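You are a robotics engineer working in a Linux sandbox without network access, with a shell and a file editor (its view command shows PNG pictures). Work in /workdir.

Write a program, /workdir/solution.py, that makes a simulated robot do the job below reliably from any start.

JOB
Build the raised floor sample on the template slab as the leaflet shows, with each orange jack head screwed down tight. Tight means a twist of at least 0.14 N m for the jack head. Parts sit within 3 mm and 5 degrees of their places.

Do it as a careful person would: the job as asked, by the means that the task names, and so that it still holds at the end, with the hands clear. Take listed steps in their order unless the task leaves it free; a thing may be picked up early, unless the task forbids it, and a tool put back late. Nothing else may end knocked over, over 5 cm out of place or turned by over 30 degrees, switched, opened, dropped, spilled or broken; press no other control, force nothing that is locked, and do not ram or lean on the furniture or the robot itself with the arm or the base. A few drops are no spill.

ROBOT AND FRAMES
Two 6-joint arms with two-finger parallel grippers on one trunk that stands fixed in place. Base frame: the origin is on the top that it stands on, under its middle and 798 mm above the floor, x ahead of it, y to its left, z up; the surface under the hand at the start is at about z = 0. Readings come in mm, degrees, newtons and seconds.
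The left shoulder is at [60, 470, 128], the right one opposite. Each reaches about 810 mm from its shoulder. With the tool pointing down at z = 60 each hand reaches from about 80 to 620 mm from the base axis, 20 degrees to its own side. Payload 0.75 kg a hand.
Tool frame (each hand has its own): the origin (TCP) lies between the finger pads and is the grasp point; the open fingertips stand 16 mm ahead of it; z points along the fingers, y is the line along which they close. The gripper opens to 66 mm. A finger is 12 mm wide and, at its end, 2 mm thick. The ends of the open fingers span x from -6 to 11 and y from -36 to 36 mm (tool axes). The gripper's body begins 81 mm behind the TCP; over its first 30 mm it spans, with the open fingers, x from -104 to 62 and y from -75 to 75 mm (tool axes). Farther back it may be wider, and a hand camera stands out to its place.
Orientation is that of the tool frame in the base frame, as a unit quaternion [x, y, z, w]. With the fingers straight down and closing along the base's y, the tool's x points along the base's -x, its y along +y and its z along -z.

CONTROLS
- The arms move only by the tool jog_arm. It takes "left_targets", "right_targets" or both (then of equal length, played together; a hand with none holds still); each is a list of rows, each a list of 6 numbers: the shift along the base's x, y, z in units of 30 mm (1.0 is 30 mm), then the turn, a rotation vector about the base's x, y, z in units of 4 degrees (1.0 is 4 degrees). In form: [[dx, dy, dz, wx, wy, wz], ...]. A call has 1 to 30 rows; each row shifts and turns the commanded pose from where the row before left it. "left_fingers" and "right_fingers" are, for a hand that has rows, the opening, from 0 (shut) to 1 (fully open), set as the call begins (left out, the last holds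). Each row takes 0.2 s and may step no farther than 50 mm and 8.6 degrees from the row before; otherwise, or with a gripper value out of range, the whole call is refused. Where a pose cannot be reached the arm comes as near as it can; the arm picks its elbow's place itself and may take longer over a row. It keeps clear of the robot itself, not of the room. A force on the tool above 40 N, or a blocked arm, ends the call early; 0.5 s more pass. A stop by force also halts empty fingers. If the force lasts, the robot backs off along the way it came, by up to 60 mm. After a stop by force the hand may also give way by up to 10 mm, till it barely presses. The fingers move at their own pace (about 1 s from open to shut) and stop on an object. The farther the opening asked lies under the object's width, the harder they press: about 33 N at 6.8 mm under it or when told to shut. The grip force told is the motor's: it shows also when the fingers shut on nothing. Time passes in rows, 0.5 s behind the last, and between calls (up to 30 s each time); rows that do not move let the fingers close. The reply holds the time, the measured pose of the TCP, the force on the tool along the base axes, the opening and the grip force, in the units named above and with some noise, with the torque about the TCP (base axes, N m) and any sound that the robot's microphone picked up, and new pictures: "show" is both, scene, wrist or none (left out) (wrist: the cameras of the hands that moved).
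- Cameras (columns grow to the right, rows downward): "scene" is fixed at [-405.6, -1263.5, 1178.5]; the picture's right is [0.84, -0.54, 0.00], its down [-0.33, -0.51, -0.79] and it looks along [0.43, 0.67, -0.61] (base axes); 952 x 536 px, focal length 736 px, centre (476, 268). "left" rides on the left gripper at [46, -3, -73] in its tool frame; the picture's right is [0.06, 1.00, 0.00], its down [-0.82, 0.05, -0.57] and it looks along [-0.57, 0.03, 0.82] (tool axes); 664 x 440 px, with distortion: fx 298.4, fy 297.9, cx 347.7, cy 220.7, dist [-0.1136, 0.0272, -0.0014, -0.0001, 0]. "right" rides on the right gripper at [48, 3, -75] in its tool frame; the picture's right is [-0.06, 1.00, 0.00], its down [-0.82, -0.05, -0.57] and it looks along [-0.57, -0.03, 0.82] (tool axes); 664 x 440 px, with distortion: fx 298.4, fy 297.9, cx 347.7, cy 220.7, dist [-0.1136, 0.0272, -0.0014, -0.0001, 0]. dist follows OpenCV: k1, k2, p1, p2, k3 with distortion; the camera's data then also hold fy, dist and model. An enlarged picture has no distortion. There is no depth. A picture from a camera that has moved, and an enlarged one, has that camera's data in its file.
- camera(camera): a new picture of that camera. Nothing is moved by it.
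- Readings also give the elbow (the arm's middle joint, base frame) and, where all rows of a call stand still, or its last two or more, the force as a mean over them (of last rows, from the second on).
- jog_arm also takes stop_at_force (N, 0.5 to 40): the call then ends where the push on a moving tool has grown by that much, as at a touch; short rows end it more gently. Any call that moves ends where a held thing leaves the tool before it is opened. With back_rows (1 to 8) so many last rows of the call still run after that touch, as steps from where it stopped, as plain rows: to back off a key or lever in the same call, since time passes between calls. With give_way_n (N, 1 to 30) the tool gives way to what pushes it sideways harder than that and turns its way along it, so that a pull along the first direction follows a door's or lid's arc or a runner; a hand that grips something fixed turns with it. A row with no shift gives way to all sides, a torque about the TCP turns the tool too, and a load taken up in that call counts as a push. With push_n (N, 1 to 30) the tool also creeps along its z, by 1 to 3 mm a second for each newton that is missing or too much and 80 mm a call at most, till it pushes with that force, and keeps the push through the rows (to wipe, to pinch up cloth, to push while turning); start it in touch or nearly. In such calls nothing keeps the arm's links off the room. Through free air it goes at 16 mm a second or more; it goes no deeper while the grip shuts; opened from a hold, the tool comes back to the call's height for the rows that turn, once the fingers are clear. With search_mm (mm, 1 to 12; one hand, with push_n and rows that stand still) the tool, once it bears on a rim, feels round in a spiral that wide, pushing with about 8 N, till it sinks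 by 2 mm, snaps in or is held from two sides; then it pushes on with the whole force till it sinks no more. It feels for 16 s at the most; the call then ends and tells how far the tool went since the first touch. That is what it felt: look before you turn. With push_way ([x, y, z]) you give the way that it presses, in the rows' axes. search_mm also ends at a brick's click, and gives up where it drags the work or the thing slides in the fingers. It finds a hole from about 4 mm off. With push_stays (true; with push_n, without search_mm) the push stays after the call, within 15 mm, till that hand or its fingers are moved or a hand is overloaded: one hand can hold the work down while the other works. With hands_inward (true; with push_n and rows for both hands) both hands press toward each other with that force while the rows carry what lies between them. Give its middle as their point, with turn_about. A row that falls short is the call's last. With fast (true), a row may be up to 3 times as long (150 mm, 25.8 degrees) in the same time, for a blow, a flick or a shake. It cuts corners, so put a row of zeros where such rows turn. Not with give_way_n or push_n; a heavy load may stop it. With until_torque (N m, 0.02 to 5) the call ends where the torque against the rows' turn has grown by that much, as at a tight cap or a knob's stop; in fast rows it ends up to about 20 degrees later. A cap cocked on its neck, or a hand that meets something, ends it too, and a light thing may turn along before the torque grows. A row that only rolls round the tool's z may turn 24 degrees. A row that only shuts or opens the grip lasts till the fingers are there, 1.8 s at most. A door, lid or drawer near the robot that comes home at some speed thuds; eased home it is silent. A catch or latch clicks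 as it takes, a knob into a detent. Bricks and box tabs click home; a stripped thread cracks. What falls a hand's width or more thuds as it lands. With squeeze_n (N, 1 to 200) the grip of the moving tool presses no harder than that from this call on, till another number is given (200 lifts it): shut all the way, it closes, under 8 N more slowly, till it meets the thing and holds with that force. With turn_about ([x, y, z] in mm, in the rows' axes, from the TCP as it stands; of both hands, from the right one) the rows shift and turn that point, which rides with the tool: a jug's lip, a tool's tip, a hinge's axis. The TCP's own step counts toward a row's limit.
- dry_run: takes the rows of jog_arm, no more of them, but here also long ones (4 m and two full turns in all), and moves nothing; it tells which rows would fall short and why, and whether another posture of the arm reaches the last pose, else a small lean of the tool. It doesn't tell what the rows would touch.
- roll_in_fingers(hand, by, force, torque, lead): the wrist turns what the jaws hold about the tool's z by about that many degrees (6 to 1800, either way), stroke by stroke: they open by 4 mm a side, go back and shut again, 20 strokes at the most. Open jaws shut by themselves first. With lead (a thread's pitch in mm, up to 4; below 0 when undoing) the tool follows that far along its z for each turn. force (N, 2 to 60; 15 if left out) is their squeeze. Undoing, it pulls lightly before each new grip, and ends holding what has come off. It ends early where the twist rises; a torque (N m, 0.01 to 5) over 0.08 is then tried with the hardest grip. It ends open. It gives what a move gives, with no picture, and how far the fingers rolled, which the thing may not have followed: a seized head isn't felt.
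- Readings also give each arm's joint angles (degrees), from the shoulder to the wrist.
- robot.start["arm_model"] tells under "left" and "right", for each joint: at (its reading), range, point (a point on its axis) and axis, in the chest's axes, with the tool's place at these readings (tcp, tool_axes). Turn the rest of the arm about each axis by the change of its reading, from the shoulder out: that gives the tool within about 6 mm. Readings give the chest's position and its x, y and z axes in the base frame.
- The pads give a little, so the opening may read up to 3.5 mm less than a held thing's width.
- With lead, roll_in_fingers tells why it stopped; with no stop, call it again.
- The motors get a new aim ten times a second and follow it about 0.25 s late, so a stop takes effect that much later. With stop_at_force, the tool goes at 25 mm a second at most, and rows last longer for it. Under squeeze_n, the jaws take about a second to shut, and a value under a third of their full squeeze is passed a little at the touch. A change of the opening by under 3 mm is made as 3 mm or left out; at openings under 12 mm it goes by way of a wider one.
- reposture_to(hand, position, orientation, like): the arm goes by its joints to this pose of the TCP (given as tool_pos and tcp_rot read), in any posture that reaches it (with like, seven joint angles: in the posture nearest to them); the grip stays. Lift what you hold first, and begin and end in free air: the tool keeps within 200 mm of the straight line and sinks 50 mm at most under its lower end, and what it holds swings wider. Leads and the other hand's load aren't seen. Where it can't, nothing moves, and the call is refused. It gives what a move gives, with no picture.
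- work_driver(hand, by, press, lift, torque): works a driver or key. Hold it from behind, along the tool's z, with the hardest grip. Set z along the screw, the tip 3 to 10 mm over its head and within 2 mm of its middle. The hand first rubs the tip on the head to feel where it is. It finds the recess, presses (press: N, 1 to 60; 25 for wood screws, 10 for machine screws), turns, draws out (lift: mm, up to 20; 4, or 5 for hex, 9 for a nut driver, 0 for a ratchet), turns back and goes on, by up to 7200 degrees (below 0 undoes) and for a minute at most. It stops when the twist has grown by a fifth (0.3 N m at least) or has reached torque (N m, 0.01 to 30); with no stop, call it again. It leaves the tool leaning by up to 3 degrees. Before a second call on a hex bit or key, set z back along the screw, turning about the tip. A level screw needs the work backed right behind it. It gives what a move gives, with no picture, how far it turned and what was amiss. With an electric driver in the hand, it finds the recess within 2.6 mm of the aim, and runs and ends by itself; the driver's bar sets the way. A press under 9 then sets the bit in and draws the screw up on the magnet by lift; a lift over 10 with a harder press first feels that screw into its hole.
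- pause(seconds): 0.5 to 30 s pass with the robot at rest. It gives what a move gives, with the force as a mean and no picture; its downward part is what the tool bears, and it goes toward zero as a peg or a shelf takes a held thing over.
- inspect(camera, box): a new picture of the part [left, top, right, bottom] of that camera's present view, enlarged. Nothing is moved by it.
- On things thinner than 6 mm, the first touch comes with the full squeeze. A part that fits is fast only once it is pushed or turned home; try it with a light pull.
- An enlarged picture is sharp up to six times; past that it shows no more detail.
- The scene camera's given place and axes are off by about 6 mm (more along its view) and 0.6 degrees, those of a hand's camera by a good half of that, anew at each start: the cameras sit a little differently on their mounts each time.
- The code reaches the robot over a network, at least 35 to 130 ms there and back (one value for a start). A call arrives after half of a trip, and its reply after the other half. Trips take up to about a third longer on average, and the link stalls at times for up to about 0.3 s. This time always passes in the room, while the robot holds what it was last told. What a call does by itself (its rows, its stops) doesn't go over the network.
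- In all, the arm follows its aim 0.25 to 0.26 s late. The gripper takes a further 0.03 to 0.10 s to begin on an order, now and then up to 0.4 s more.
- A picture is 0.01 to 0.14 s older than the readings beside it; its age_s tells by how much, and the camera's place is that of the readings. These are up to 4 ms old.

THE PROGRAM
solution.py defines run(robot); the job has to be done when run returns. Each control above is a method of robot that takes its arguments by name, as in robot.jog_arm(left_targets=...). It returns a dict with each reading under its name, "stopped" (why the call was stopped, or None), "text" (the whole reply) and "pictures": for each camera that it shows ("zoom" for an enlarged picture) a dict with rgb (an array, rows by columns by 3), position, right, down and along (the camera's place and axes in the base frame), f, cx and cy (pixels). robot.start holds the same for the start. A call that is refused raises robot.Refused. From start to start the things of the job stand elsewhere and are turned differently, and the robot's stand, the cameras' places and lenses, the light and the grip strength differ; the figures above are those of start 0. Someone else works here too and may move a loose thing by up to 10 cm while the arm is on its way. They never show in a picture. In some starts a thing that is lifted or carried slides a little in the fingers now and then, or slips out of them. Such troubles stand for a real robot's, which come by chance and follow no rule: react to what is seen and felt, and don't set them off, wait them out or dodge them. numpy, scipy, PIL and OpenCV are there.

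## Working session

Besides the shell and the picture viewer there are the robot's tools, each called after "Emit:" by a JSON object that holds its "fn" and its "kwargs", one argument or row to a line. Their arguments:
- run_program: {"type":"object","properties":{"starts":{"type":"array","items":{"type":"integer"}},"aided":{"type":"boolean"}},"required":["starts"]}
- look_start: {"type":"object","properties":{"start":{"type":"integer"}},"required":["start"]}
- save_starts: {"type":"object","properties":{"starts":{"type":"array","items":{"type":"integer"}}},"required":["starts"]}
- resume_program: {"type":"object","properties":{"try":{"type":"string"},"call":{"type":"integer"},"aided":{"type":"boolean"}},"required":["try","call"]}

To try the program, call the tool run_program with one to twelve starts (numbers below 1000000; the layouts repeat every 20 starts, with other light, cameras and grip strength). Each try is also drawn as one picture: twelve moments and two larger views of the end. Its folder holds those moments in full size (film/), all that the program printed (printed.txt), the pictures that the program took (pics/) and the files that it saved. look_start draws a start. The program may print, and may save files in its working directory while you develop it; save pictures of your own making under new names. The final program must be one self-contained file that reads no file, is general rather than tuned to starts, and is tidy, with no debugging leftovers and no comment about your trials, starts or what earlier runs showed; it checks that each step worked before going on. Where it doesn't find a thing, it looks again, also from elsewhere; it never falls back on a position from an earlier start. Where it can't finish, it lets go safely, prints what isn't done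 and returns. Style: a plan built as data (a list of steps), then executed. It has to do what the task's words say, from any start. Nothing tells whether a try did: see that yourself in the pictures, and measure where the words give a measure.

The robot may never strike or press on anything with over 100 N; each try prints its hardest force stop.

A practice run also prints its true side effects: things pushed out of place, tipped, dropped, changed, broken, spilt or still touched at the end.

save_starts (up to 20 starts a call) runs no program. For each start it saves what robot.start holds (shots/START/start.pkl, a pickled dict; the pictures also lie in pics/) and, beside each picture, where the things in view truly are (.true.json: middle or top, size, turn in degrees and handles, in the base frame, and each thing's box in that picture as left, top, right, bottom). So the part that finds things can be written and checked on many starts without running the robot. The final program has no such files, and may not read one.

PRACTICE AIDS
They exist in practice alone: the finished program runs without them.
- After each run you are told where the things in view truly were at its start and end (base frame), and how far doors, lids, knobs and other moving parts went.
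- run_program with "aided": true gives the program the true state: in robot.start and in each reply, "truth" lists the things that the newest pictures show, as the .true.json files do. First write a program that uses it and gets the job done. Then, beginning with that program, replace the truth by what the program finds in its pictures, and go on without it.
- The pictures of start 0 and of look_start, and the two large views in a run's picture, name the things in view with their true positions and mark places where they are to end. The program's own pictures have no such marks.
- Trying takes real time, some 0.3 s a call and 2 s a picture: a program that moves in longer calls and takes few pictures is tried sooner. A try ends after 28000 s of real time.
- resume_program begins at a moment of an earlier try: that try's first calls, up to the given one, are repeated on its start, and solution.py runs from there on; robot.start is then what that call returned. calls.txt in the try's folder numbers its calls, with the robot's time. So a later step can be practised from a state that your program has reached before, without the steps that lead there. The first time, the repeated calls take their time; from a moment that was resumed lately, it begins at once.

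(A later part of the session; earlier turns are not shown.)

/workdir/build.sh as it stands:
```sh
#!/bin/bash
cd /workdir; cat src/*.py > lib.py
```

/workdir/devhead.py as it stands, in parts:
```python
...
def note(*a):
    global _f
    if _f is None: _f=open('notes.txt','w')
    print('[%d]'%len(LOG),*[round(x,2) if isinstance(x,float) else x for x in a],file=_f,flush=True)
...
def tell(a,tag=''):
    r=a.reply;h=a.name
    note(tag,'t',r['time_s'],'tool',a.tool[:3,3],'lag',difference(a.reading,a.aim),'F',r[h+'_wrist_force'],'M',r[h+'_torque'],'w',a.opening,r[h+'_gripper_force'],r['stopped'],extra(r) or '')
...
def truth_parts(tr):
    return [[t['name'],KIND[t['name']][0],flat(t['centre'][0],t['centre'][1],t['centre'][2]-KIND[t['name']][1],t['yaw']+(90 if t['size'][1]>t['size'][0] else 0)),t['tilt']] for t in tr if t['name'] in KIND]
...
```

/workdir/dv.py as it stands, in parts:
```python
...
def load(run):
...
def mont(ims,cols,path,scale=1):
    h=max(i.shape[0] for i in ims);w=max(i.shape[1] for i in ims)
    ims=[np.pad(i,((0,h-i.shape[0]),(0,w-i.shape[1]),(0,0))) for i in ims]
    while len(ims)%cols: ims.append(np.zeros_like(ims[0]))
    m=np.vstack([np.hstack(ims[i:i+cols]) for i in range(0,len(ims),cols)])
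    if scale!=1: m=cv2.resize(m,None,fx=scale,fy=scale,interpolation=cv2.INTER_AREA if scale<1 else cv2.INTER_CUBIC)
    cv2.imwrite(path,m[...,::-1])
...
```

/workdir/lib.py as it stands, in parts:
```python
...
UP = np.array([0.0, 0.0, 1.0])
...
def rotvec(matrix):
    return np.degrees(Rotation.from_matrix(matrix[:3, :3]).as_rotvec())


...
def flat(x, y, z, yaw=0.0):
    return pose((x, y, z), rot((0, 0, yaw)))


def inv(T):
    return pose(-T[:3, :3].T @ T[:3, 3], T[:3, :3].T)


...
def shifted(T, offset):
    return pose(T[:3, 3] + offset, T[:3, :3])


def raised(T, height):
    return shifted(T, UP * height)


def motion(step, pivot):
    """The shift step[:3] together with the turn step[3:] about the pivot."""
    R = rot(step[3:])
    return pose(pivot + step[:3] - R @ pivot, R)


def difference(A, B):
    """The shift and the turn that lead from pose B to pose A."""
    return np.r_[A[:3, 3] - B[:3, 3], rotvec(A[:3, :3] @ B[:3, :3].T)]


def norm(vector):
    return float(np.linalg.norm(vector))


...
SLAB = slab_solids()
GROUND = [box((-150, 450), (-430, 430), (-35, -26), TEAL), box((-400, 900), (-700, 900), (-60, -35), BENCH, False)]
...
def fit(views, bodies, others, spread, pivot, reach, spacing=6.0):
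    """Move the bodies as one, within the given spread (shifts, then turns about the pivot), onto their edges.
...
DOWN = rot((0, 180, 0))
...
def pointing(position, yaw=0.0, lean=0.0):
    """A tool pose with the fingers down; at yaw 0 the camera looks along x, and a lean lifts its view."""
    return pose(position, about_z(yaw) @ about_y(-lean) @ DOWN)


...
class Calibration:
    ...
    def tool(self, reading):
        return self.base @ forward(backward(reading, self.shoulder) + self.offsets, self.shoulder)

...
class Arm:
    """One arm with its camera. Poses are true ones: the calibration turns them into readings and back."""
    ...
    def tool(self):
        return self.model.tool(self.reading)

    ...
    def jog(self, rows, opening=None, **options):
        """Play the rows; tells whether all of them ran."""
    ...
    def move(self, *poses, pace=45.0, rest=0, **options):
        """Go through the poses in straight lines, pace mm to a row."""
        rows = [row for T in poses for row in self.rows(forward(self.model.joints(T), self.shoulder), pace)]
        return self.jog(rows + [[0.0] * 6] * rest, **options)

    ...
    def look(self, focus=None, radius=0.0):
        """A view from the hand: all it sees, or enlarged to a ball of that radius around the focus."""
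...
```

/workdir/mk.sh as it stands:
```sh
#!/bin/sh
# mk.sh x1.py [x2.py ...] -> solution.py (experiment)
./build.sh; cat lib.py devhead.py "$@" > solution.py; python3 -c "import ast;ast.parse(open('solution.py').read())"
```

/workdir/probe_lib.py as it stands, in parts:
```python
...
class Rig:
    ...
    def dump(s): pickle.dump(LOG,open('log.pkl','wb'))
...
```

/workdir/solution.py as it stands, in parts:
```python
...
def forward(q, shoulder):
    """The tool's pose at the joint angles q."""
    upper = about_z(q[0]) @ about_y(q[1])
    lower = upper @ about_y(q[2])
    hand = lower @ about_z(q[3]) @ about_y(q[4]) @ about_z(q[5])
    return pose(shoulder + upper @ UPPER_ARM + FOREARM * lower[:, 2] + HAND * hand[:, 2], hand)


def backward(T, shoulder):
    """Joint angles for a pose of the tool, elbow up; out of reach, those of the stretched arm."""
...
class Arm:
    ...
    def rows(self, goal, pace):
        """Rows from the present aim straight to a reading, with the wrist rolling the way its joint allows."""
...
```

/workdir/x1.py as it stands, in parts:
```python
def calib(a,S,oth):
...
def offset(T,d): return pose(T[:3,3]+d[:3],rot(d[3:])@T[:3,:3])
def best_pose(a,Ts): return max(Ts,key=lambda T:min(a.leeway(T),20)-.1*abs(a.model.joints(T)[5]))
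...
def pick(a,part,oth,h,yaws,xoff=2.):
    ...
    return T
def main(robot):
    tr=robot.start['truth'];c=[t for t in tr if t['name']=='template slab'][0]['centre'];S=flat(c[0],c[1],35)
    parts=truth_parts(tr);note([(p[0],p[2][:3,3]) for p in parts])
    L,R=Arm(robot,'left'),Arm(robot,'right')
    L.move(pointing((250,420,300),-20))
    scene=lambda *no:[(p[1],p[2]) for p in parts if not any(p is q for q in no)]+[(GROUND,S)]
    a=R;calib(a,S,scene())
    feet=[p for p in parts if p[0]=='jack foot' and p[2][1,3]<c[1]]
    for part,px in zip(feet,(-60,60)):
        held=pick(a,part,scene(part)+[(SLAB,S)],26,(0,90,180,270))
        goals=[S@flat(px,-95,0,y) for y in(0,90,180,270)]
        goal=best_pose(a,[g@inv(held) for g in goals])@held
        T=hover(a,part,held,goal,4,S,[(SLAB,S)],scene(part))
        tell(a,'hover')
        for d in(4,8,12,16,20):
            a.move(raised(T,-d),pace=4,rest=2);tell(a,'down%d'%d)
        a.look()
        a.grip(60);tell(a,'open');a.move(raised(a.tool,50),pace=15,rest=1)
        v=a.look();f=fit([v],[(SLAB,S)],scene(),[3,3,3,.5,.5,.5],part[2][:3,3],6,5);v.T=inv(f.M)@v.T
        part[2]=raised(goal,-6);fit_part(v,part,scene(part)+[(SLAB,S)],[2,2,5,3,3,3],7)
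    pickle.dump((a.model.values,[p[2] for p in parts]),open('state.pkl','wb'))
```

```bash
cd /workdir; cat runs/007_start1/notes.txt; python3 - <<'E'
from dv import *
L,P=load('runs/007_start1');print(len(P))
mont([p['rgb'] for p in P[7:]][:16],4,'v/m1.png',.6)
E
```

```text
[0] [('jack foot', array([501., 315.,   9.])), ('jack foot', array([ 545., -363.,    9.])), ('jack foot', array([285., 255.,   9.])), ('jack foot', array([ 285., -315.,    9.])), ('pine batten', array([ 350. , -225. ,    8.5])), ('drilled floorboard', array([ 530. , -140. ,    9.5])), ('pine batten', array([350. , 165. ,   8.5])), ('drilled floorboard', array([530. ,  80. ,   9.5])), ('jack head', array([305., 460.,   0.])), ('jack head', array([ 411., -306.,    9.])), ('jack head', array([382., 226.,   9.])), ('jack head', array([ 280., -440.,    9.]))]
[3] fingers 0.62 [-1.2  1.6 -3.   0.   0.  -0.2]
[4] slab 0.75 194.3 chi 2.86
[6] slab 0.71 73.09 chi 11.42
[8] slab 0.72 121.52 chi 22.0
[10] slab 0.77 114.82 chi 30.6
[12] slab 0.71 94.29 chi 32.36
[14] slab 0.74 136.64 chi 36.62
[14] cal [-0.3 -0.6  0.1  4.  -1.8  1.9 -7.2 -1.6  0.4 -0.   0.4 -1.1 -1.9 -1.4  2.7  0.2 -0.1  0. ]
[17]   fit jack foot 0.65 144.28 [-0.9 -0.5 -0.1 -0.6  0.2  0.4]
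[19]   settle miss [-0.5  0.2  3.1  0.2 -0.3 -0.2]
[21]   settle miss [-0.4 -0.1  0.7 -0.  -0.   0.1]
[22] grasp miss [-1.3 -1.  -1.3 -0.2  0.2  0.4]
[22] down t 32.5 tool [ 544.5 -365.6   33.6] lag [-1.7 -0.7  1.8  0.  -0.1  0.1] F [0.9, 0.3, 2.3] M [-0.06, 0.08, 0.01] w 66.0 0.1 None 
[23] shut t 34.3 tool [ 544.6 -365.7   31.5] lag [-1.6 -0.8 -0.3 -0.  -0.2  0.2] F [-1.0, 0.0, 2.5] M [0.11, -0.05, -0.01] w 41.0 23.6 None 
[24] lifted t 36.1 tool [ 540.6 -365.7   85.1] lag [ -3.9  -0.1 -16.2  -0.3   1.7   0.3] F [0.7, 0.4, -3.0] M [-0.05, -0.13, -0.01] w 41.0 23.4 None 
[25]   fit jack foot 0.63 158.67 [-0.5 -1.6  1.4  0.3 -0.1 -0.1]
[25] held [ 1.5 -0.5 21.2] [ -0.1  -0.1 -90.3]
[29]   slab 0.73 85.61 [ 0.2  0.4 -0.4 -0.1  0.   0. ]
[29]   fit jack foot 0.75 129.83 [-0.   0.2 -0.2  0.2 -0.1 -0. ]
[29] miss [-1.5 -2.2  3.2  0.2  1.1 -0.2]
[32]   slab 0.78 158.13 [ 0.3  0.4 -0.4 -0.2  0.1 -0.1]
[32]   fit jack foot 0.74 118.85 [-0.1  0.1 -0.2  0.1  0.   0. ]
[32] miss [ 2.2 -0.2 -0.1 -0.2 -0.1  0.2]
[35]   slab 0.79 131.25 [ 0.1  0.5 -0.5 -0.2  0.1 -0. ]
[35]   fit jack foot 0.75 129.37 [-0.   0.1 -0.2  0.1  0.   0.1]
[35] miss [ 0.6 -0.2 -0.   0.   0.1 -0.1]
[38]   slab 0.76 84.67 [ 0.1  0.6 -0.4 -0.1  0.1 -0. ]
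[38]   fit jack foot 0.75 129.52 [ 0.   0.1 -0.1  0.1 -0.1  0.1]
[38] miss [-1.7 -0.8 -0.1  0.1 -0.2 -0.1]
[38] hover t 51.0 tool [ 282.6 -125.1   60.7] lag [-0.2 -4.5  3.5  0.2  1.  -0.2] F [0.0, 1.3, 1.1] M [-0.06, 0.07, -0.03] w 41.0 24.1 None 
[39] down4 t 52.5 tool [ 281.1 -122.8   57.3] lag [-1.7 -2.2  4.1  0.1  0.9 -0.4] F [-1.2, 0.8, 3.9] M [-0.17, 0.18, -0.01] w 41.0 24.0 None 
[40] down8 t 53.9 tool [ 281.5 -122.2   56.5] lag [-1.3 -1.6  7.3  0.3  0.8 -0.3] F [0.5, -1.0, 12.7] M [-0.21, 0.52, 0.06] w 41.0 23.6 None 
[41] down12 t 55.2 tool [ 281.7 -121.8   56.6] lag [-1.1 -1.2 11.4  0.5  0.6 -0.2] F [-1.6, -3.4, 16.3] M [-0.27, 0.57, 0.04] w 41.0 23.7 None 
[42] down16 t 56.6 tool [ 283.9 -122.    50.7] lag [ 1.  -1.4  9.5  0.5  0.6 -0.2] F [-1.2, -1.0, 13.0] M [-0.25, 0.36, 0.0] w 41.0 23.6 None 
[43] down20 t 58.0 tool [ 284.  -121.5   50.5] lag [ 1.2 -0.8 13.3  0.6  0.5 -0.1] F [-1.8, -3.1, 20.1] M [-0.32, 0.59, 0.05] w 41.0 23.9 None 
[45] open t 63.6 tool [ 284.3 -119.8   50.8] lag [ 1.4  0.9 13.5  1.2  0.2  0. ] F [-0.7, -0.4, 19.2] M [-0.21, 0.61, -0.02] w 55.2 0.0 None 
[47]   fit jack foot 0.73 101.08 [-0.6  0.3 -0.2 -0.8  0.2  0.4]
[50]   fit jack foot 0.7 153.63 [-0.9  0.2  0.4 -0.   0.   0. ]
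[52]   settle miss [-1.1 -1.1  4.9  0.3 -0.4 -0.1]
[54]   settle miss [ 0.7  0.1 -0.2  0.2  0.1 -0. ]
[55] grasp miss [ 0.1 -0.9  0.5 -0.  -0.1 -0.1]
[55] down t 76.2 tool [ 286.2 -315.7   35.9] lag [-1.  -2.   5.3  0.3 -0.5 -0.2] F [0.5, -0.3, 1.7] M [-0.08, 0.13, -0.06] w 66.0 0.0 None 
[56] shut t 77.9 tool [ 285.9 -316.    35. ] lag [-1.3 -2.3  4.4  0.2 -0.4 -0.2] F [-0.9, 0.2, 4.4] M [-0.09, 0.12, 0.01] w 41.0 24.2 None 
[57] lifted t 79.7 tool [ 282.9 -319.6  101.9] lag [-3.  -3.7 -3.  -0.1  0.7  0.3] F [0.8, -0.4, -2.5] M [0.1, -0.12, 0.0] w 41.0 23.8 None 
[58]   fit jack foot 0.63 134.12 [ 0.2 -1.8  0.1 -0.1 -0.2 -0.3]
[58] held [ 1.3 -0.5 25.2] [ -0.   -0.  -90.2]
[62]   slab 0.86 20.64 [ 0.   0.1 -0.   0.   0.1  0.1]
[62]   fit jack foot 0.61 100.5 [-0.2  0.1  0.1  0.2  0.2  0.2]
[62] miss [-2.2 -2.2  2.   0.3  0.2  0. ]
[65]   slab 0.8 44.35 [ 0.8 -0.4 -0.8  0.   0.1  0. ]
[65]   fit jack foot 0.61 101.17 [ 0.6 -0.1 -0.4 -0.3 -0.4  0.7]
[65] miss [ 2.7  0.1 -1.4 -0.2 -0.8  0.5]
[68]   slab 0.86 21.49 [ 0.   0.  -0.   0.   0.   0.1]
[68]   fit jack foot 0.6 97.64 [ 0.3 -0.2 -0.4 -0.3 -0.1  0.5]
[68] miss [-2.1  0.6 -0.1 -0.4  0.4  0.2]
[71]   slab 0.82 43.29 [ 1.  -0.4 -0.8  0.   0.1  0. ]
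[71]   fit jack foot 0.59 97.19 [ 0.5 -0.2 -0.4 -0.3 -0.3  0.6]
[71] miss [ 1.1  1.  -1.5  0.1 -0.2 -0.1]
[71] hover t 92.9 tool [ 406.  -123.1   63.9] lag [-1.9 -0.1  0.2  0.  -0.2 -0. ] F [0.5, 0.4, 0.3] M [-0.06, 0.11, -0.02] w 41.0 23.6 None 
[72] down4 t 94.4 tool [ 406.6 -122.8   61.3] lag [-1.3  0.2  1.5  0.1 -0.2  0. ] F [0.0, 1.2, 0.5] M [-0.03, 0.11, -0.02] w 41.0 24.3 None 
[73] down8 t 95.7 tool [ 407.  -122.5   60.4] lag [-0.9  0.5  4.6  0.1 -0.2 -0. ] F [-0.2, 0.0, 9.4] M [0.15, 0.17, 0.0] w 41.0 24.3 None 
[74] down12 t 97.1 tool [ 406.7 -122.6   59.6] lag [-1.3  0.5  7.8  0.6 -0.5 -0.2] F [-1.3, -1.1, 11.5] M [0.17, 0.12, -0.07] w 41.0 24.1 None 
[75] down16 t 98.4 tool [ 406.9 -122.5   58.3] lag [-1.1  0.6 10.5  0.6 -0.6 -0.2] F [-3.7, -3.3, 12.0] M [0.16, 0.16, -0.01] w 41.3 23.6 None 
[76] down20 t 99.8 tool [ 407.1 -122.5   56.1] lag [-0.8  0.6 12.2  0.8 -0.8 -0.1] F [-4.0, -2.3, 15.6] M [0.22, 0.15, 0.01] w 41.6 23.7 None 
[78] open t 101.0 tool [ 408.  -125.9   55.1] lag [ 0.1 -2.8 11.3  0.6 -0.5  0.8] F [-5.9, -6.5, 16.5] M [0.47, 0.12, 0.2] w 58.2 0.1 None 
[80]   fit jack foot 0.54 91.71 [-0.4  4.   2.3  5.4  0.3  0.3]
23
```

View /workdir/v/m1.png

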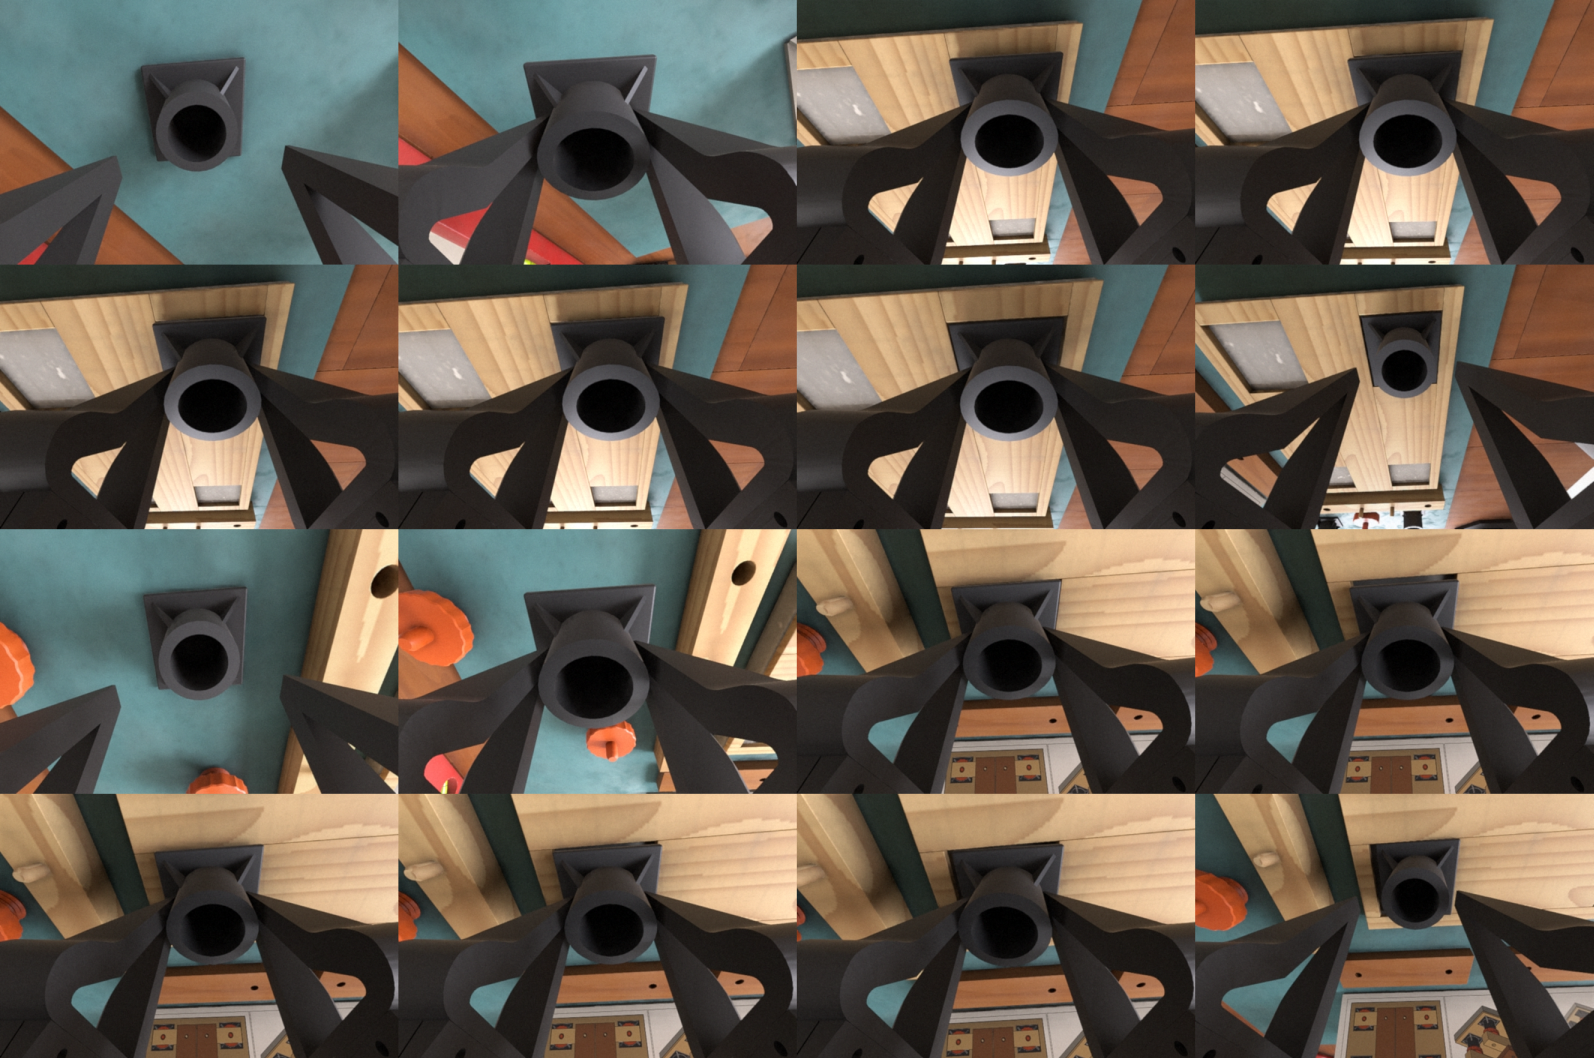

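```bash
cd /workdir; python3 - <<'E'
s=open('x1.py').read()
open('x0.py','w').write(s[:s.index('def main')])
E
cat > x2.py <<'E'
def wiggle(a,T,pts,pace):
    a.move(*[offset(T,np.array([x,y,z,0,0,w],float)) for x,y,z,w in pts],pace=pace,rest=2)
def main(robot):
    tr=robot.start['truth'];c=[t for t in tr if t['name']=='template slab'][0]['centre'];S=flat(c[0],c[1],35)
    parts=truth_parts(tr)
    L,R=Arm(robot,'left'),Arm(robot,'right')
    L.move(pointing((250,420,300),-20))
    scene=lambda *no:[(p[1],p[2]) for p in parts if not any(p is q for q in no)]+[(GROUND,S)]
    a=R;calib(a,S,scene())
    part=[p for p in parts if p[0]=='jack foot' and p[2][1,3]<c[1]][0]
    held=pick(a,part,scene(part)+[(SLAB,S)],26,(0,90,180,270))
    rng=np.random.default_rng(int(tr[0]['centre'][0]));res={}
    def see(tag):
        nonlocal held
        v=a.look();part[2]=a.tool@held
        f=fit([v],[(part[1],part[2])],scene(part)+[(SLAB,S)],[2,2,2,4,4,3],part[2][:3,3],6,4);part[2]=f.M@part[2];held=inv(a.tool)@part[2]
        d=difference(part[2],goal);note('   ',tag,round(f.support,2),d,'held',held[:3,3],rotvec(DOWN@held[:3,:3]));return d
    for trial in range(18):
        px=(-60,60)[trial//9];mode=trial%3
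        goal=best_pose(a,[S@flat(px,-95,-6,y)@inv(held) for y in(0,90,180,270)])@held
        err=np.r_[rng.normal(0,1,2),0,0,0,rng.normal(0,.5)]
        T=offset(goal,err)@inv(held)
        a.move(raised(a.tool,25),raised(T,40))
        bias=np.zeros(6);a.move(raised(T,12),pace=8,rest=1);bias=-.7*difference(a.tool,raised(T,12));T=offset(T,bias)
        a.move(raised(T,32),pace=20);a.move(raised(T,10),pace=8)
        note('trial',trial,'mode',mode,'start',difference(a.tool@held,goal));t0=a.reply['time_s']
        if mode==0:
            a.jog([[0.]*6]*3,push_n=10,search_mm=5);a.aim=a.reading
        elif mode==1:
            a.move(raised(T,-2),pace=4)
            wiggle(a,T,[(r*np.cos(t),r*np.sin(t),-2,1.5*np.sin(2.5*t)) for t in np.arange(0,6*np.pi,np.pi/4) for r in[min(2+t*.5,6)]]+[(0,0,-6,0)],5)
        else:
            d=np.array([np.sign(px),-1,0])/2**.5;ax=np.cross(UP,d);pv=goal[:3,3]+6*UP
            tl=lambda ang,along,z:shifted(motion(np.r_[0,0,0,ax*ang],pv)@T,d*along+UP*z)
            a.move(tl(6,-5,14),pace=8);a.move(tl(6,-5,4),pace=4);a.move(tl(6,7,3),pace=3);tell(a,'   corner');a.move(tl(0,7,-3),pace=2);a.move(tl(0,0,-6),pace=4,rest=1)
        tell(a,'   end');d=see('in');res.setdefault(mode,[]).append((round(d[2],1),round(norm(d[3:5]),1),round(a.reply['time_s']-t0)))
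    note(res)
E
./mk.sh x0.py x2.py
```

```text
(no output)
```

Emit:
{"fn": "run_program", "kwargs": {
  "starts": [1,4],
  "aided": true
}}

```text
start 1: the program ran to its end; ended at 277 s after 169 calls; force stops 0; side effects: rf foot1 is still touched; picture: runs/008_start1/film.png
truly, at the start (base frame, mm): jack foot middle [501.0, 315.0, 29.0], turned -93.0 degrees; jack foot middle [545.0, -363.0, 29.0], turned -123.0 degrees; jack foot middle [285.0, 255.0, 29.0], turned -90.0 degrees; jack foot middle [285.0, -315.0, 29.0], turned -90.0 degrees; pine batten middle [350.0, -225.0, 31.0], turned 0.0 degrees; drilled floorboard middle [530.0, -140.0, 17.0], turned 0.0 degrees; pine batten middle [350.0, 165.0, 31.0], turned 0.0 degrees; drilled floorboard middle [530.0, 80.0, 17.0], turned 0.0 degrees; jack head middle [305.0, 460.0, 26.0], turned -20.0 degrees; jack head middle [411.0, -306.0, 35.0], turned -23.0 degrees; jack head middle [382.0, 226.0, 35.0], turned 81.0 degrees; jack head middle [280.0, -440.0, 35.0], turned 126.0 degrees; template slab middle [345.0, -30.0, 22.0], turned -90.0 degrees; teal work board middle [495.0, -30.0, 5.0], turned -90.0 degrees; leaflet middle [684.0, -30.0, 142.0], turned -90.0 degrees
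truly, at the end (base frame, mm): jack foot middle [501.0, 315.0, 29.0], turned -93.0 degrees; jack foot middle [406.0, -124.0, 54.0], turned -90.0 degrees; jack foot middle [285.0, 255.0, 29.0], turned -90.0 degrees; jack foot middle [285.0, -315.0, 29.0], turned -90.0 degrees; pine batten middle [350.0, -225.0, 31.0], turned 0.0 degrees; drilled floorboard middle [530.0, -140.0, 17.0], turned 0.0 degrees; pine batten middle [350.0, 165.0, 31.0], turned 0.0 degrees; drilled floorboard middle [530.0, 80.0, 17.0], turned 0.0 degrees; jack head middle [305.0, 460.0, 26.0], turned -20.0 degrees; jack head middle [411.0, -306.0, 35.0], turned -23.0 degrees; jack head middle [382.0, 226.0, 35.0], turned 81.0 degrees; jack head middle [280.0, -440.0, 35.0], turned 126.0 degrees; template slab middle [345.0, -31.0, 22.0], turned -90.0 degrees; teal work board middle [495.0, -30.0, 5.0], turned -90.0 degrees; leaflet middle [684.0, -30.0, 142.0], turned -90.0 degrees

start 4: the program ran to its end; ended at 310 s after 169 calls; force stops 0; side effects: rf foot1 is still touched; picture: runs/008_start4/film.png
truly, at the start (base frame, mm): jack foot middle [478.0, 251.0, 29.0], turned -89.0 degrees; jack foot middle [368.0, -293.0, 29.0], turned -95.0 degrees; jack foot middle [285.0, 255.0, 29.0], turned -90.0 degrees; jack foot middle [269.0, -317.0, 29.0], turned 134.0 degrees; pine batten middle [350.0, -225.0, 31.0], turned 0.0 degrees; drilled floorboard middle [530.0, -140.0, 17.0], turned 0.0 degrees; pine batten middle [350.0, 165.0, 31.0], turned 0.0 degrees; drilled floorboard middle [530.0, 80.0, 17.0], turned 0.0 degrees; jack head middle [507.0, 348.0, 35.0], turned 38.0 degrees; jack head middle [513.0, -370.0, 35.0], turned 81.0 degrees; jack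 head middle [400.0, 262.0, 35.0], turned -162.0 degrees; jack head middle [320.0, -411.0, 35.0], turned 25.0 degrees; template slab middle [345.0, -30.0, 22.0], turned -90.0 degrees; teal work board middle [495.0, -30.0, 5.0], turned -90.0 degrees; leaflet middle [684.0, -30.0, 142.0], turned -90.0 degrees
truly, at the end (base frame, mm): jack foot middle [478.0, 251.0, 29.0], turned -89.0 degrees; jack foot middle [406.0, -120.0, 52.0], turned 0.0 degrees; jack foot middle [285.0, 255.0, 29.0], turned -90.0 degrees; jack foot middle [269.0, -317.0, 29.0], turned 134.0 degrees; pine batten middle [350.0, -225.0, 31.0], turned 0.0 degrees; drilled floorboard middle [530.0, -140.0, 17.0], turned 0.0 degrees; pine batten middle [350.0, 165.0, 31.0], turned 0.0 degrees; drilled floorboard middle [530.0, 80.0, 17.0], turned 0.0 degrees; jack head middle [507.0, 348.0, 35.0], turned 38.0 degrees; jack head middle [400.0, 262.0, 35.0], turned -162.0 degrees; jack head middle [320.0, -411.0, 35.0], turned 25.0 degrees; template slab middle [344.0, -32.0, 22.0], turned -90.0 degrees; teal work board middle [495.0, -30.0, 5.0], turned -90.0 degrees; leaflet middle [684.0, -30.0, 142.0], turned -90.0 degrees
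```

```bash
cd /workdir; for s in 1 4; do grep -E "trial|  in |\{0" runs/008_start$s/notes.txt | sed 's/np.float64//g' | cut -c1-150; done; grep " end " runs/008_start1/notes.txt | head -6; python3 - <<'E'
import pickle
L=pickle.load(open('/workdir/runs/008_start1/log.pkl','rb'))
for l in L:
    if 'search_mm' in l[2]: print([x for x in l[3]['text'].split('\n') if not x.startswith(('left','right_','chest','time'))])
E
```

```text
[29] trial 0 mode 0 start [-0.2 -0.6 11.5  0.2  0.2 -0.4]
[31]     in 0.73 [-0.7 -0.8  0.7 -0.7  0.9 -0.1] held [ 2.6 -0.2 21.4] [  0.5   1.  -90. ]
[35] trial 1 mode 1 start [-0.9  1.  11.8  0.1  0.1  0.2]
[39]     in 0.76 [ 0.  -0.5  0.6 -0.5 -0.5  0. ] held [ 2.9 -0.5 20.9] [ -0.7   1.5 -91. ]
[43] trial 2 mode 2 start [ 2.5  0.8 12.3  0.5 -0.1 -0.1]
[49]     in 0.74 [-0.3 -0.2  0.4 -0.3 -0.8  0.7] held [ 2.9 -0.5 21. ] [ -1.9   2.4 -90.3]
[53] trial 3 mode 0 start [ 0.8  1.9 11.2  0.3  0.2 -0.9]
[55]     in 0.73 [-0.3 -4.7  4.9 -2.4 -0.2 -0.6] held [ 3.  -0.8 21.2] [ -4.8   4.2 -90.8]
[59] trial 4 mode 1 start [-1.6 -3.8 10.4 -0.2  0.1 -0.1]
[63]     in 0.7 [-0.4 -0.4 -0.   0.1 -0.2 -0.2] held [ 2.5 -0.7 21.9] [ -5.5   5.2 -91.2]
[67] trial 5 mode 2 start [-3.5  1.4 10.3 -0.2  0.1  1. ]
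[73]     in 0.6 [-2.4 -1.   5.9  0.1  0.1 -0.1] held [ 1.8 -0.4 22. ] [ -6.    6.4 -91.8]
[77] trial 6 mode 0 start [ 0.3 -2.   9.9 -0.3 -0.   0.9]
[79]     in 0.7 [  6.9 -12.7   6.1  -0.1  -0.8 -13.4] held [ 2.2 -0.6 21.8] [  -7.7    6.2 -105.8]
[83] trial 7 mode 1 start [-4.5 -0.3  9.1 -0.1  0.3  0.5]
[87]     in 0.65 [-1.7  0.1  2.9 -0.5  5.7  0.3] held [ 3.8 -0.8 22.1] [ -14.1   10.5 -105.9]
[91] trial 8 mode 2 start [-3.9 -3.2  8.9 -0.3  0.3  0.7]
[97]     in 0.58 [-1.6 -0.9  0.4  0.5  0.2  0. ] held [ 4.5 -0.8 22. ] [ -15.3   11.1 -106. ]
[101] trial 9 mode 0 start [-4.7  1.1  8.5  0.1  0.5  0.3]
[103]     in 0.58 [-0.8 -0.8 -0.2  0.3 -0.1 -0.7] held [ 4.5 -0.7 22.3] [ -16.2   11.3 -106.2]
[107] trial 10 mode 1 start [ 1.   2.7 11.5  0.1  0.1  0.3]
[111]     in 0.55 [-0.1  5.4  4.7  1.8 -0.4  0.9] held [ 4.5 -0.7 22.2] [ -15.9   11.7 -105.6]
[115] trial 11 mode 2 start [-0.4 -0.3 11.4 -0.1 -0.2  0.6]
[121]     in 0.59 [-0.2 -0.5 -0.   0.5 -0.2 -0.3] held [ 4.7 -0.7 22.1] [ -16.2   11.9 -106.3]
[125] trial 12 mode 0 start [-0.6  2.  11.3  0.2  0.1 -0.5]
[127]     in 0.58 [-0.1 -1.2 -0.1  0.4 -0.1 -0.9] held [ 4.8 -0.8 22.1] [ -16.7   11.8 -106.7]
[131] trial 13 mode 1 start [ 1.6 -0.7 10.9  0.2  0.  -0.9]
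[135]     in 0.57 [ 3.8 -1.   3.9  1.4 -5.8  2.2] held [ 5.1 -0.8 21.4] [ -12.5    7.9 -105. ]
[139] trial 14 mode 2 start [-0.8 -0.5 12.9  0.1 -0.2 -0.9]
[145]     in 0.59 [-0.6 -0.5 -0.3  0.1 -0.1 -1.1] held [ 4.4 -0.8 22.1] [ -12.9    8.2 -106.8]
[149] trial 15 mode 0 start [-1.   0.7 11.9  0.4 -0.3 -0.7]
[151]     in 0.6 [ 0.4  0.1 -0.3 -0.1 -0.1 -0.5] held [ 4.3 -0.9 22.1] [ -12.8    8.2 -107.4]
[155] trial 16 mode 1 start [ 0.5  0.9 12.4  0.2 -0.2 -0.1]
[159]     in 0.59 [-0.1 -0.4  0.1  0.4 -0.1  0.5] held [ 4.5 -0.7 21.9] [ -13.     8.6 -107.4]
[163] trial 17 mode 2 start [-0.3 -0.4 11.8  0.2 -0.3 -0.3]
[169]     in 0.59 [-1.6 -0.6  6.2 -0.2  0.4 -0. ] held [ 6.8 -2.5 19.5] [ -14.6    8.4 -106.9]
[169] {0: [((0.7), 1.2, 8), ((4.9), 2.4, 17), ((6.1), 0.8, 14), ((-0.2), 0.3, 6), ((-0.1), 0.4, 9), ((-0.3), 0.1, 5)], 1: [((0.6), 0.7, 9), ((-0.0), 0
[29] trial 0 mode 0 start [ 2.   0.2 10.8  0.2  0.3  0.1]
[31]     in 0.74 [ 3.1  0.2  4.3  0.1 -4.2  0.8] held [ 3.3  0.1 22.6] [ -3.1  -0.9 -90.2]
[35] trial 1 mode 1 start [ 2.3 -4.1 10.  -0.4  0.1 -0.9]
[39]     in 0.74 [ 5.1  0.1  5.7 -0.3 -0.2  0.8] held [ 3.8  0.6 21.8] [ -3.7   0.6 -88.6]
[43] trial 2 mode 2 start [-0.6 -2.  10.5 -0.5  0.1  0.1]
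[49]     in 0.74 [-0.6  0.2  0.6  0.   1.5 -0.3] held [ 3.5  0.6 21.2] [ -2.5   2.6 -89.2]
[53] trial 3 mode 0 start [-0.7 -0.   8.9 -0.1 -0.   0. ]
[55]     in 0.73 [ 0.2 -0.9  0.8  1.6 -0.4  1.5] held [ 2.8  0.5 21.3] [ -2.    1.8 -87.6]
[59] trial 4 mode 1 start [ 1.7 -6.   9.1 -0.4  0.  -0.2]
[63]     in 0.72 [ 5.6 -3.7  6.4 -1.5 -1.1  0.2] held [ 4.7  0.6 20.2] [ -3.8   3.5 -88.5]
[67] trial 5 mode 2 start [ 5.6 -7.5  9.8 -0.5 -0.   0.4]
[73]     in 0.69 [ 6.3 -3.9  6.8 -1.8 -0.9  0.5] held [ 5.4  0.5 20. ] [ -6.1   5.6 -88.7]
[77] trial 6 mode 0 start [ 2.5 -2.9  9.9 -0.6  0.2  0.2]
[79]     in 0.73 [-0.2  1.7  3.8  5.9  0.5 -2.1] held [ 2.6  0.7 21. ] [ -0.6   1.1 -88.8]
[83] trial 7 mode 1 start [-2.3  1.2  9.6 -0.   0.2  0.7]
[87]     in 0.73 [-0.7  4.5  3.6  6.6 -0.1  1.8] held [ 1.8  0.8 21.1] [  3.6  -3.  -87.4]
[91] trial 8 mode 2 start [-1.8  1.2  9.7  0.1  0.2  0.5]
[97]     in 0.71 [-0.4 -2.3 -0.2 -0.   0.2  0.9] held [ 1.8  0.8 21.1] [  3.5  -2.8 -87.5]
[101] trial 9 mode 0 start [-0.7  1.7  7.  -0.4  0.2  1.3]
[103]     in 0.62 [ 1.4 -2.7  4.5  0.2 -3.2  0.5] held [ 1.8  0.7 20.9] [  5.   -4.9 -87.8]
[107] trial 10 mode 1 start [-4.  -0.5  6.7 -0.6  0.4 -0.1]
[111]     in 0.62 [-1.9 -1.   6.4 -1.5  1.4  1.2] held [ 2.9 -1.1 20.4] [  1.6  -5.4 -87.4]
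[115] trial 11 mode 2 start [-2.4 -1.1  6.2 -0.5  0.3 -0.4]
[121]     in 0.57 [-0.1  4.7  4.1  3.  -0.2  1.3] held [ 1.8  0.3 21.2] [  3.2  -3.9 -85.8]
[125] trial 12 mode 0 start [-1.4 -1.   7.9 -0.3  0.1 -0.3]
[127]     in 0.62 [-0.8 -2.1  0.3  1.   0.2 -1.9] held [ 2.2  1.1 21. ] [  3.7  -2.2 -87.3]
[131] trial 13 mode 1 start [ 1.8  2.2 11.5  0.3 -0.3  0. ]
[135]     in 0.61 [ 3.1  2.4  5.9 -0.3 -0.1  3.6] held [ 2.1  0.3 21.1] [  2.1  -2.7 -84.8]
[139] trial 14 mode 2 start [-1.4 -0.1 10.8  0.2 -0.4 -0.3]
[145]     in 0.62 [-1.9  1.   6.4  0.7  1.9  0.4] held [ 4.3 -0.2 19.8] [ -0.1  -1.3 -84.4]
[149] trial 15 mode 0 start [ 0.2  0.6 11.7  0.1 -0.1 -0.5]
[151]     in 0.58 [-1.  -2.3  1.1  1.9  0.2  2.8] held [ 3.2  0.8 20.6] [  0.1   0.4 -82.4]
[155] trial 16 mode 1 start [-2.3 -0.9 12.3  0.1  0.7  0.4]
[159]     in 0.69 [-0.1 -1.4  4.9  3.3 -0.2 -0.3] held [ 5.2  0.8 19.5] [  1.9  -1.5 -84.3]
[163] trial 17 mode 2 start [ 0.3 -0.1 10.7  0.   0.8 -0.2]
[169]     in 0.73 [ 0.7  6.8  3.7  6.  -0.1  1.3] held [ 2.1  0.7 21.1] [  5.6  -6.1 -83.3]
[169] {0: [((4.3), 4.2, 17), ((0.8), 1.7, 18), ((3.8), 5.9, 17), ((4.5), 3.2, 17), ((0.3), 1.0, 10), ((1.1), 1.9, 9)], 1: [((5.7), 0.4, 9), ((6.4), 1.
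[30]    end t 51.0 tool [ 283.4 -120.9   51.3] lag [0. 0. 0. 0. 0. 0.] F [-1.6, -2.8, 0.6] M [0.19, -0.12, 0.01] w 41.0 23.7 stopped in row 3 (right hand): it sank and bears again, or is held from two sides; the commanded pose is now the measured one {'the right tool went since the first touch': [-0.9, 2.2, -5.9], 'stopped in row 3 (right hand)': 'it sank and bears again, or is held from two sides; the commanded pose is now the measured one'}
[38]    end t 64.8 tool [ 283.2 -120.8   50.7] lag [-0.1  1.3  9.2  1.  -0.2  0.7] F [-2.7, -3.0, 11.9] M [0.04, 0.41, 0.07] w 41.0 24.1 None 
[48]    end t 75.7 tool [ 283.  -121.3   51. ] lag [-1.9  2.7 10.3  1.3 -0.5  0.4] F [-4.4, -5.6, 13.9] M [0.09, 0.4, 0.08] w 41.0 24.1 None 
[54]    end t 97.7 tool [ 282.9 -126.2   55.5] lag [0. 0. 0. 0. 0. 0.] F [3.9, 7.4, 8.1] M [-0.29, 0.06, -0.03] w 41.0 24.3 None {'the right tool went since the first touch': [-2.5, -5.1, -0.7]}
[62]    end t 111.7 tool [ 283.1 -123.4   51.6] lag [-1.  -2.1  5.2  0.6  0.2  0.3] F [-0.3, 0.2, 13.4] M [-0.05, 0.23, 0.03] w 41.0 23.5 None 
[72]    end t 122.8 tool [ 281.4 -125.1   57.4] lag [-0.7 -2.9 14.5  1.1 -0.5  0.3] F [-8.0, -10.3, 25.7] M [-0.12, 0.21, 0.03] w 39.5 20.2 None 
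["right joints allow a turn about the tool's z of: [210.0, -140.0]", 'the right tool went since the first touch: [-0.9, 2.2, -5.9]', 'stopped in row 3 (right hand): it sank and bears again, or is held from two sides; the commanded pose is now the measured one']
["right joints allow a turn about the tool's z of: [210.0, -130.0]", 'the right tool went since the first touch: [-2.5, -5.1, -0.7]']
["right joints allow a turn about the tool's z of: [220.0, -130.0]", 'the right tool went since the first touch: [5.0, -9.1, 0.2]']
["right joints allow a turn about the tool's z of: [140.0, -210.0]", 'the right tool went since the first touch: [2.8, -2.5, -7.0]', 'stopped in row 3 (right hand): it sank and bears again, or is held from two sides; the commanded pose is now the measured one']
["right joints allow a turn about the tool's z of: [140.0, -210.0]", 'the right tool went since the first touch: [-0.5, -4.4, -5.5]', 'stopped in row 3 (right hand): it sank and bears again, or is held from two sides; the commanded pose is now the measured one']
["right joints allow a turn about the tool's z of: [140.0, -200.0]", 'the right tool went since the first touch: [0.0, 0.4, -5.3]', 'stopped in row 3 (right hand): it sank and bears again, or is held from two sides; the commanded pose is now the measured one']
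```

```bash
cd /workdir
cat > x3.py <<'E'
def main(robot):
    L,R=Arm(robot,'left'),Arm(robot,'right')
    L.move(pointing((250,420,300),-20));a=R;rng=np.random.default_rng(1);out=[]
    for P,yaw in(((285,-125,120),90),((405,-60,120),0)):
        a.move(pointing(P,yaw),rest=2);q0=backward(a.aim,a.shoulder)
        def step(dq,n=1):
            a.jog(a.rows(forward(q0+dq,a.shoulder),45)+[[0.]*6]*(n-1));out.append((a.reply['time_s'],backward(a.aim,a.shoulder),backward(a.reading,a.shoulder),a.reply['right_wrist_force']))
        for x in np.r_[np.arange(0,2.1,.25),[2]*4,np.arange(2,-2.1,-.25),[-2]*4,np.arange(-2,.1,.25)]: step(x*np.array([.7,1,-1,1,1,1]))
        for i in range(4): step(np.zeros(6),15)
        dq=np.zeros(6)
        for i in range(50):
            dq=.8*dq+rng.normal(0,1,6)*[.4,.7,.7,.6,.6,.6]*(rng.random(6)<.6);step(dq)
    pickle.dump(out,open('id.pkl','wb'))
E
./mk.sh x3.py
```

```text
(no output)
```

Emit:
{"fn": "run_program", "kwargs": {
  "starts": [4]
}}

```text
start 4: the program ran to its end; ended at 180 s after 197 calls; force stops 0; side effects: none; picture: runs/009_start4/film.png
truly, at the start (base frame, mm): jack foot middle [478.0, 251.0, 29.0], turned -89.0 degrees; jack foot middle [368.0, -293.0, 29.0], turned -95.0 degrees; jack foot middle [285.0, 255.0, 29.0], turned -90.0 degrees; jack foot middle [269.0, -317.0, 29.0], turned 134.0 degrees; pine batten middle [350.0, -225.0, 31.0], turned 0.0 degrees; drilled floorboard middle [530.0, -140.0, 17.0], turned 0.0 degrees; pine batten middle [350.0, 165.0, 31.0], turned 0.0 degrees; drilled floorboard middle [530.0, 80.0, 17.0], turned 0.0 degrees; jack head middle [507.0, 348.0, 35.0], turned 38.0 degrees; jack head middle [513.0, -370.0, 35.0], turned 81.0 degrees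; jack head middle [400.0, 262.0, 35.0], turned -162.0 degrees; jack head middle [320.0, -411.0, 35.0], turned 25.0 degrees; template slab middle [345.0, -30.0, 22.0], turned -90.0 degrees; teal work board middle [495.0, -30.0, 5.0], turned -90.0 degrees; leaflet middle [684.0, -30.0, 142.0], turned -90.0 degrees
truly, at the end (base frame, mm): jack foot middle [478.0, 251.0, 29.0], turned -89.0 degrees; jack foot middle [368.0, -293.0, 29.0], turned -95.0 degrees; jack foot middle [285.0, 255.0, 29.0], turned -90.0 degrees; jack foot middle [269.0, -317.0, 29.0], turned 134.0 degrees; pine batten middle [350.0, -225.0, 31.0], turned 0.0 degrees; drilled floorboard middle [530.0, -140.0, 17.0], turned 0.0 degrees; pine batten middle [350.0, 165.0, 31.0], turned 0.0 degrees; drilled floorboard middle [530.0, 80.0, 17.0], turned 0.0 degrees; jack head middle [507.0, 348.0, 35.0], turned 38.0 degrees; jack head middle [513.0, -370.0, 35.0], turned 81.0 degrees; jack head middle [400.0, 262.0, 35.0], turned -162.0 degrees; jack head middle [320.0, -411.0, 35.0], turned 25.0 degrees; template slab middle [345.0, -30.0, 22.0], turned -90.0 degrees; teal work board middle [495.0, -30.0, 5.0], turned -90.0 degrees; leaflet middle [684.0, -30.0, 142.0], turned -90.0 degrees
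```

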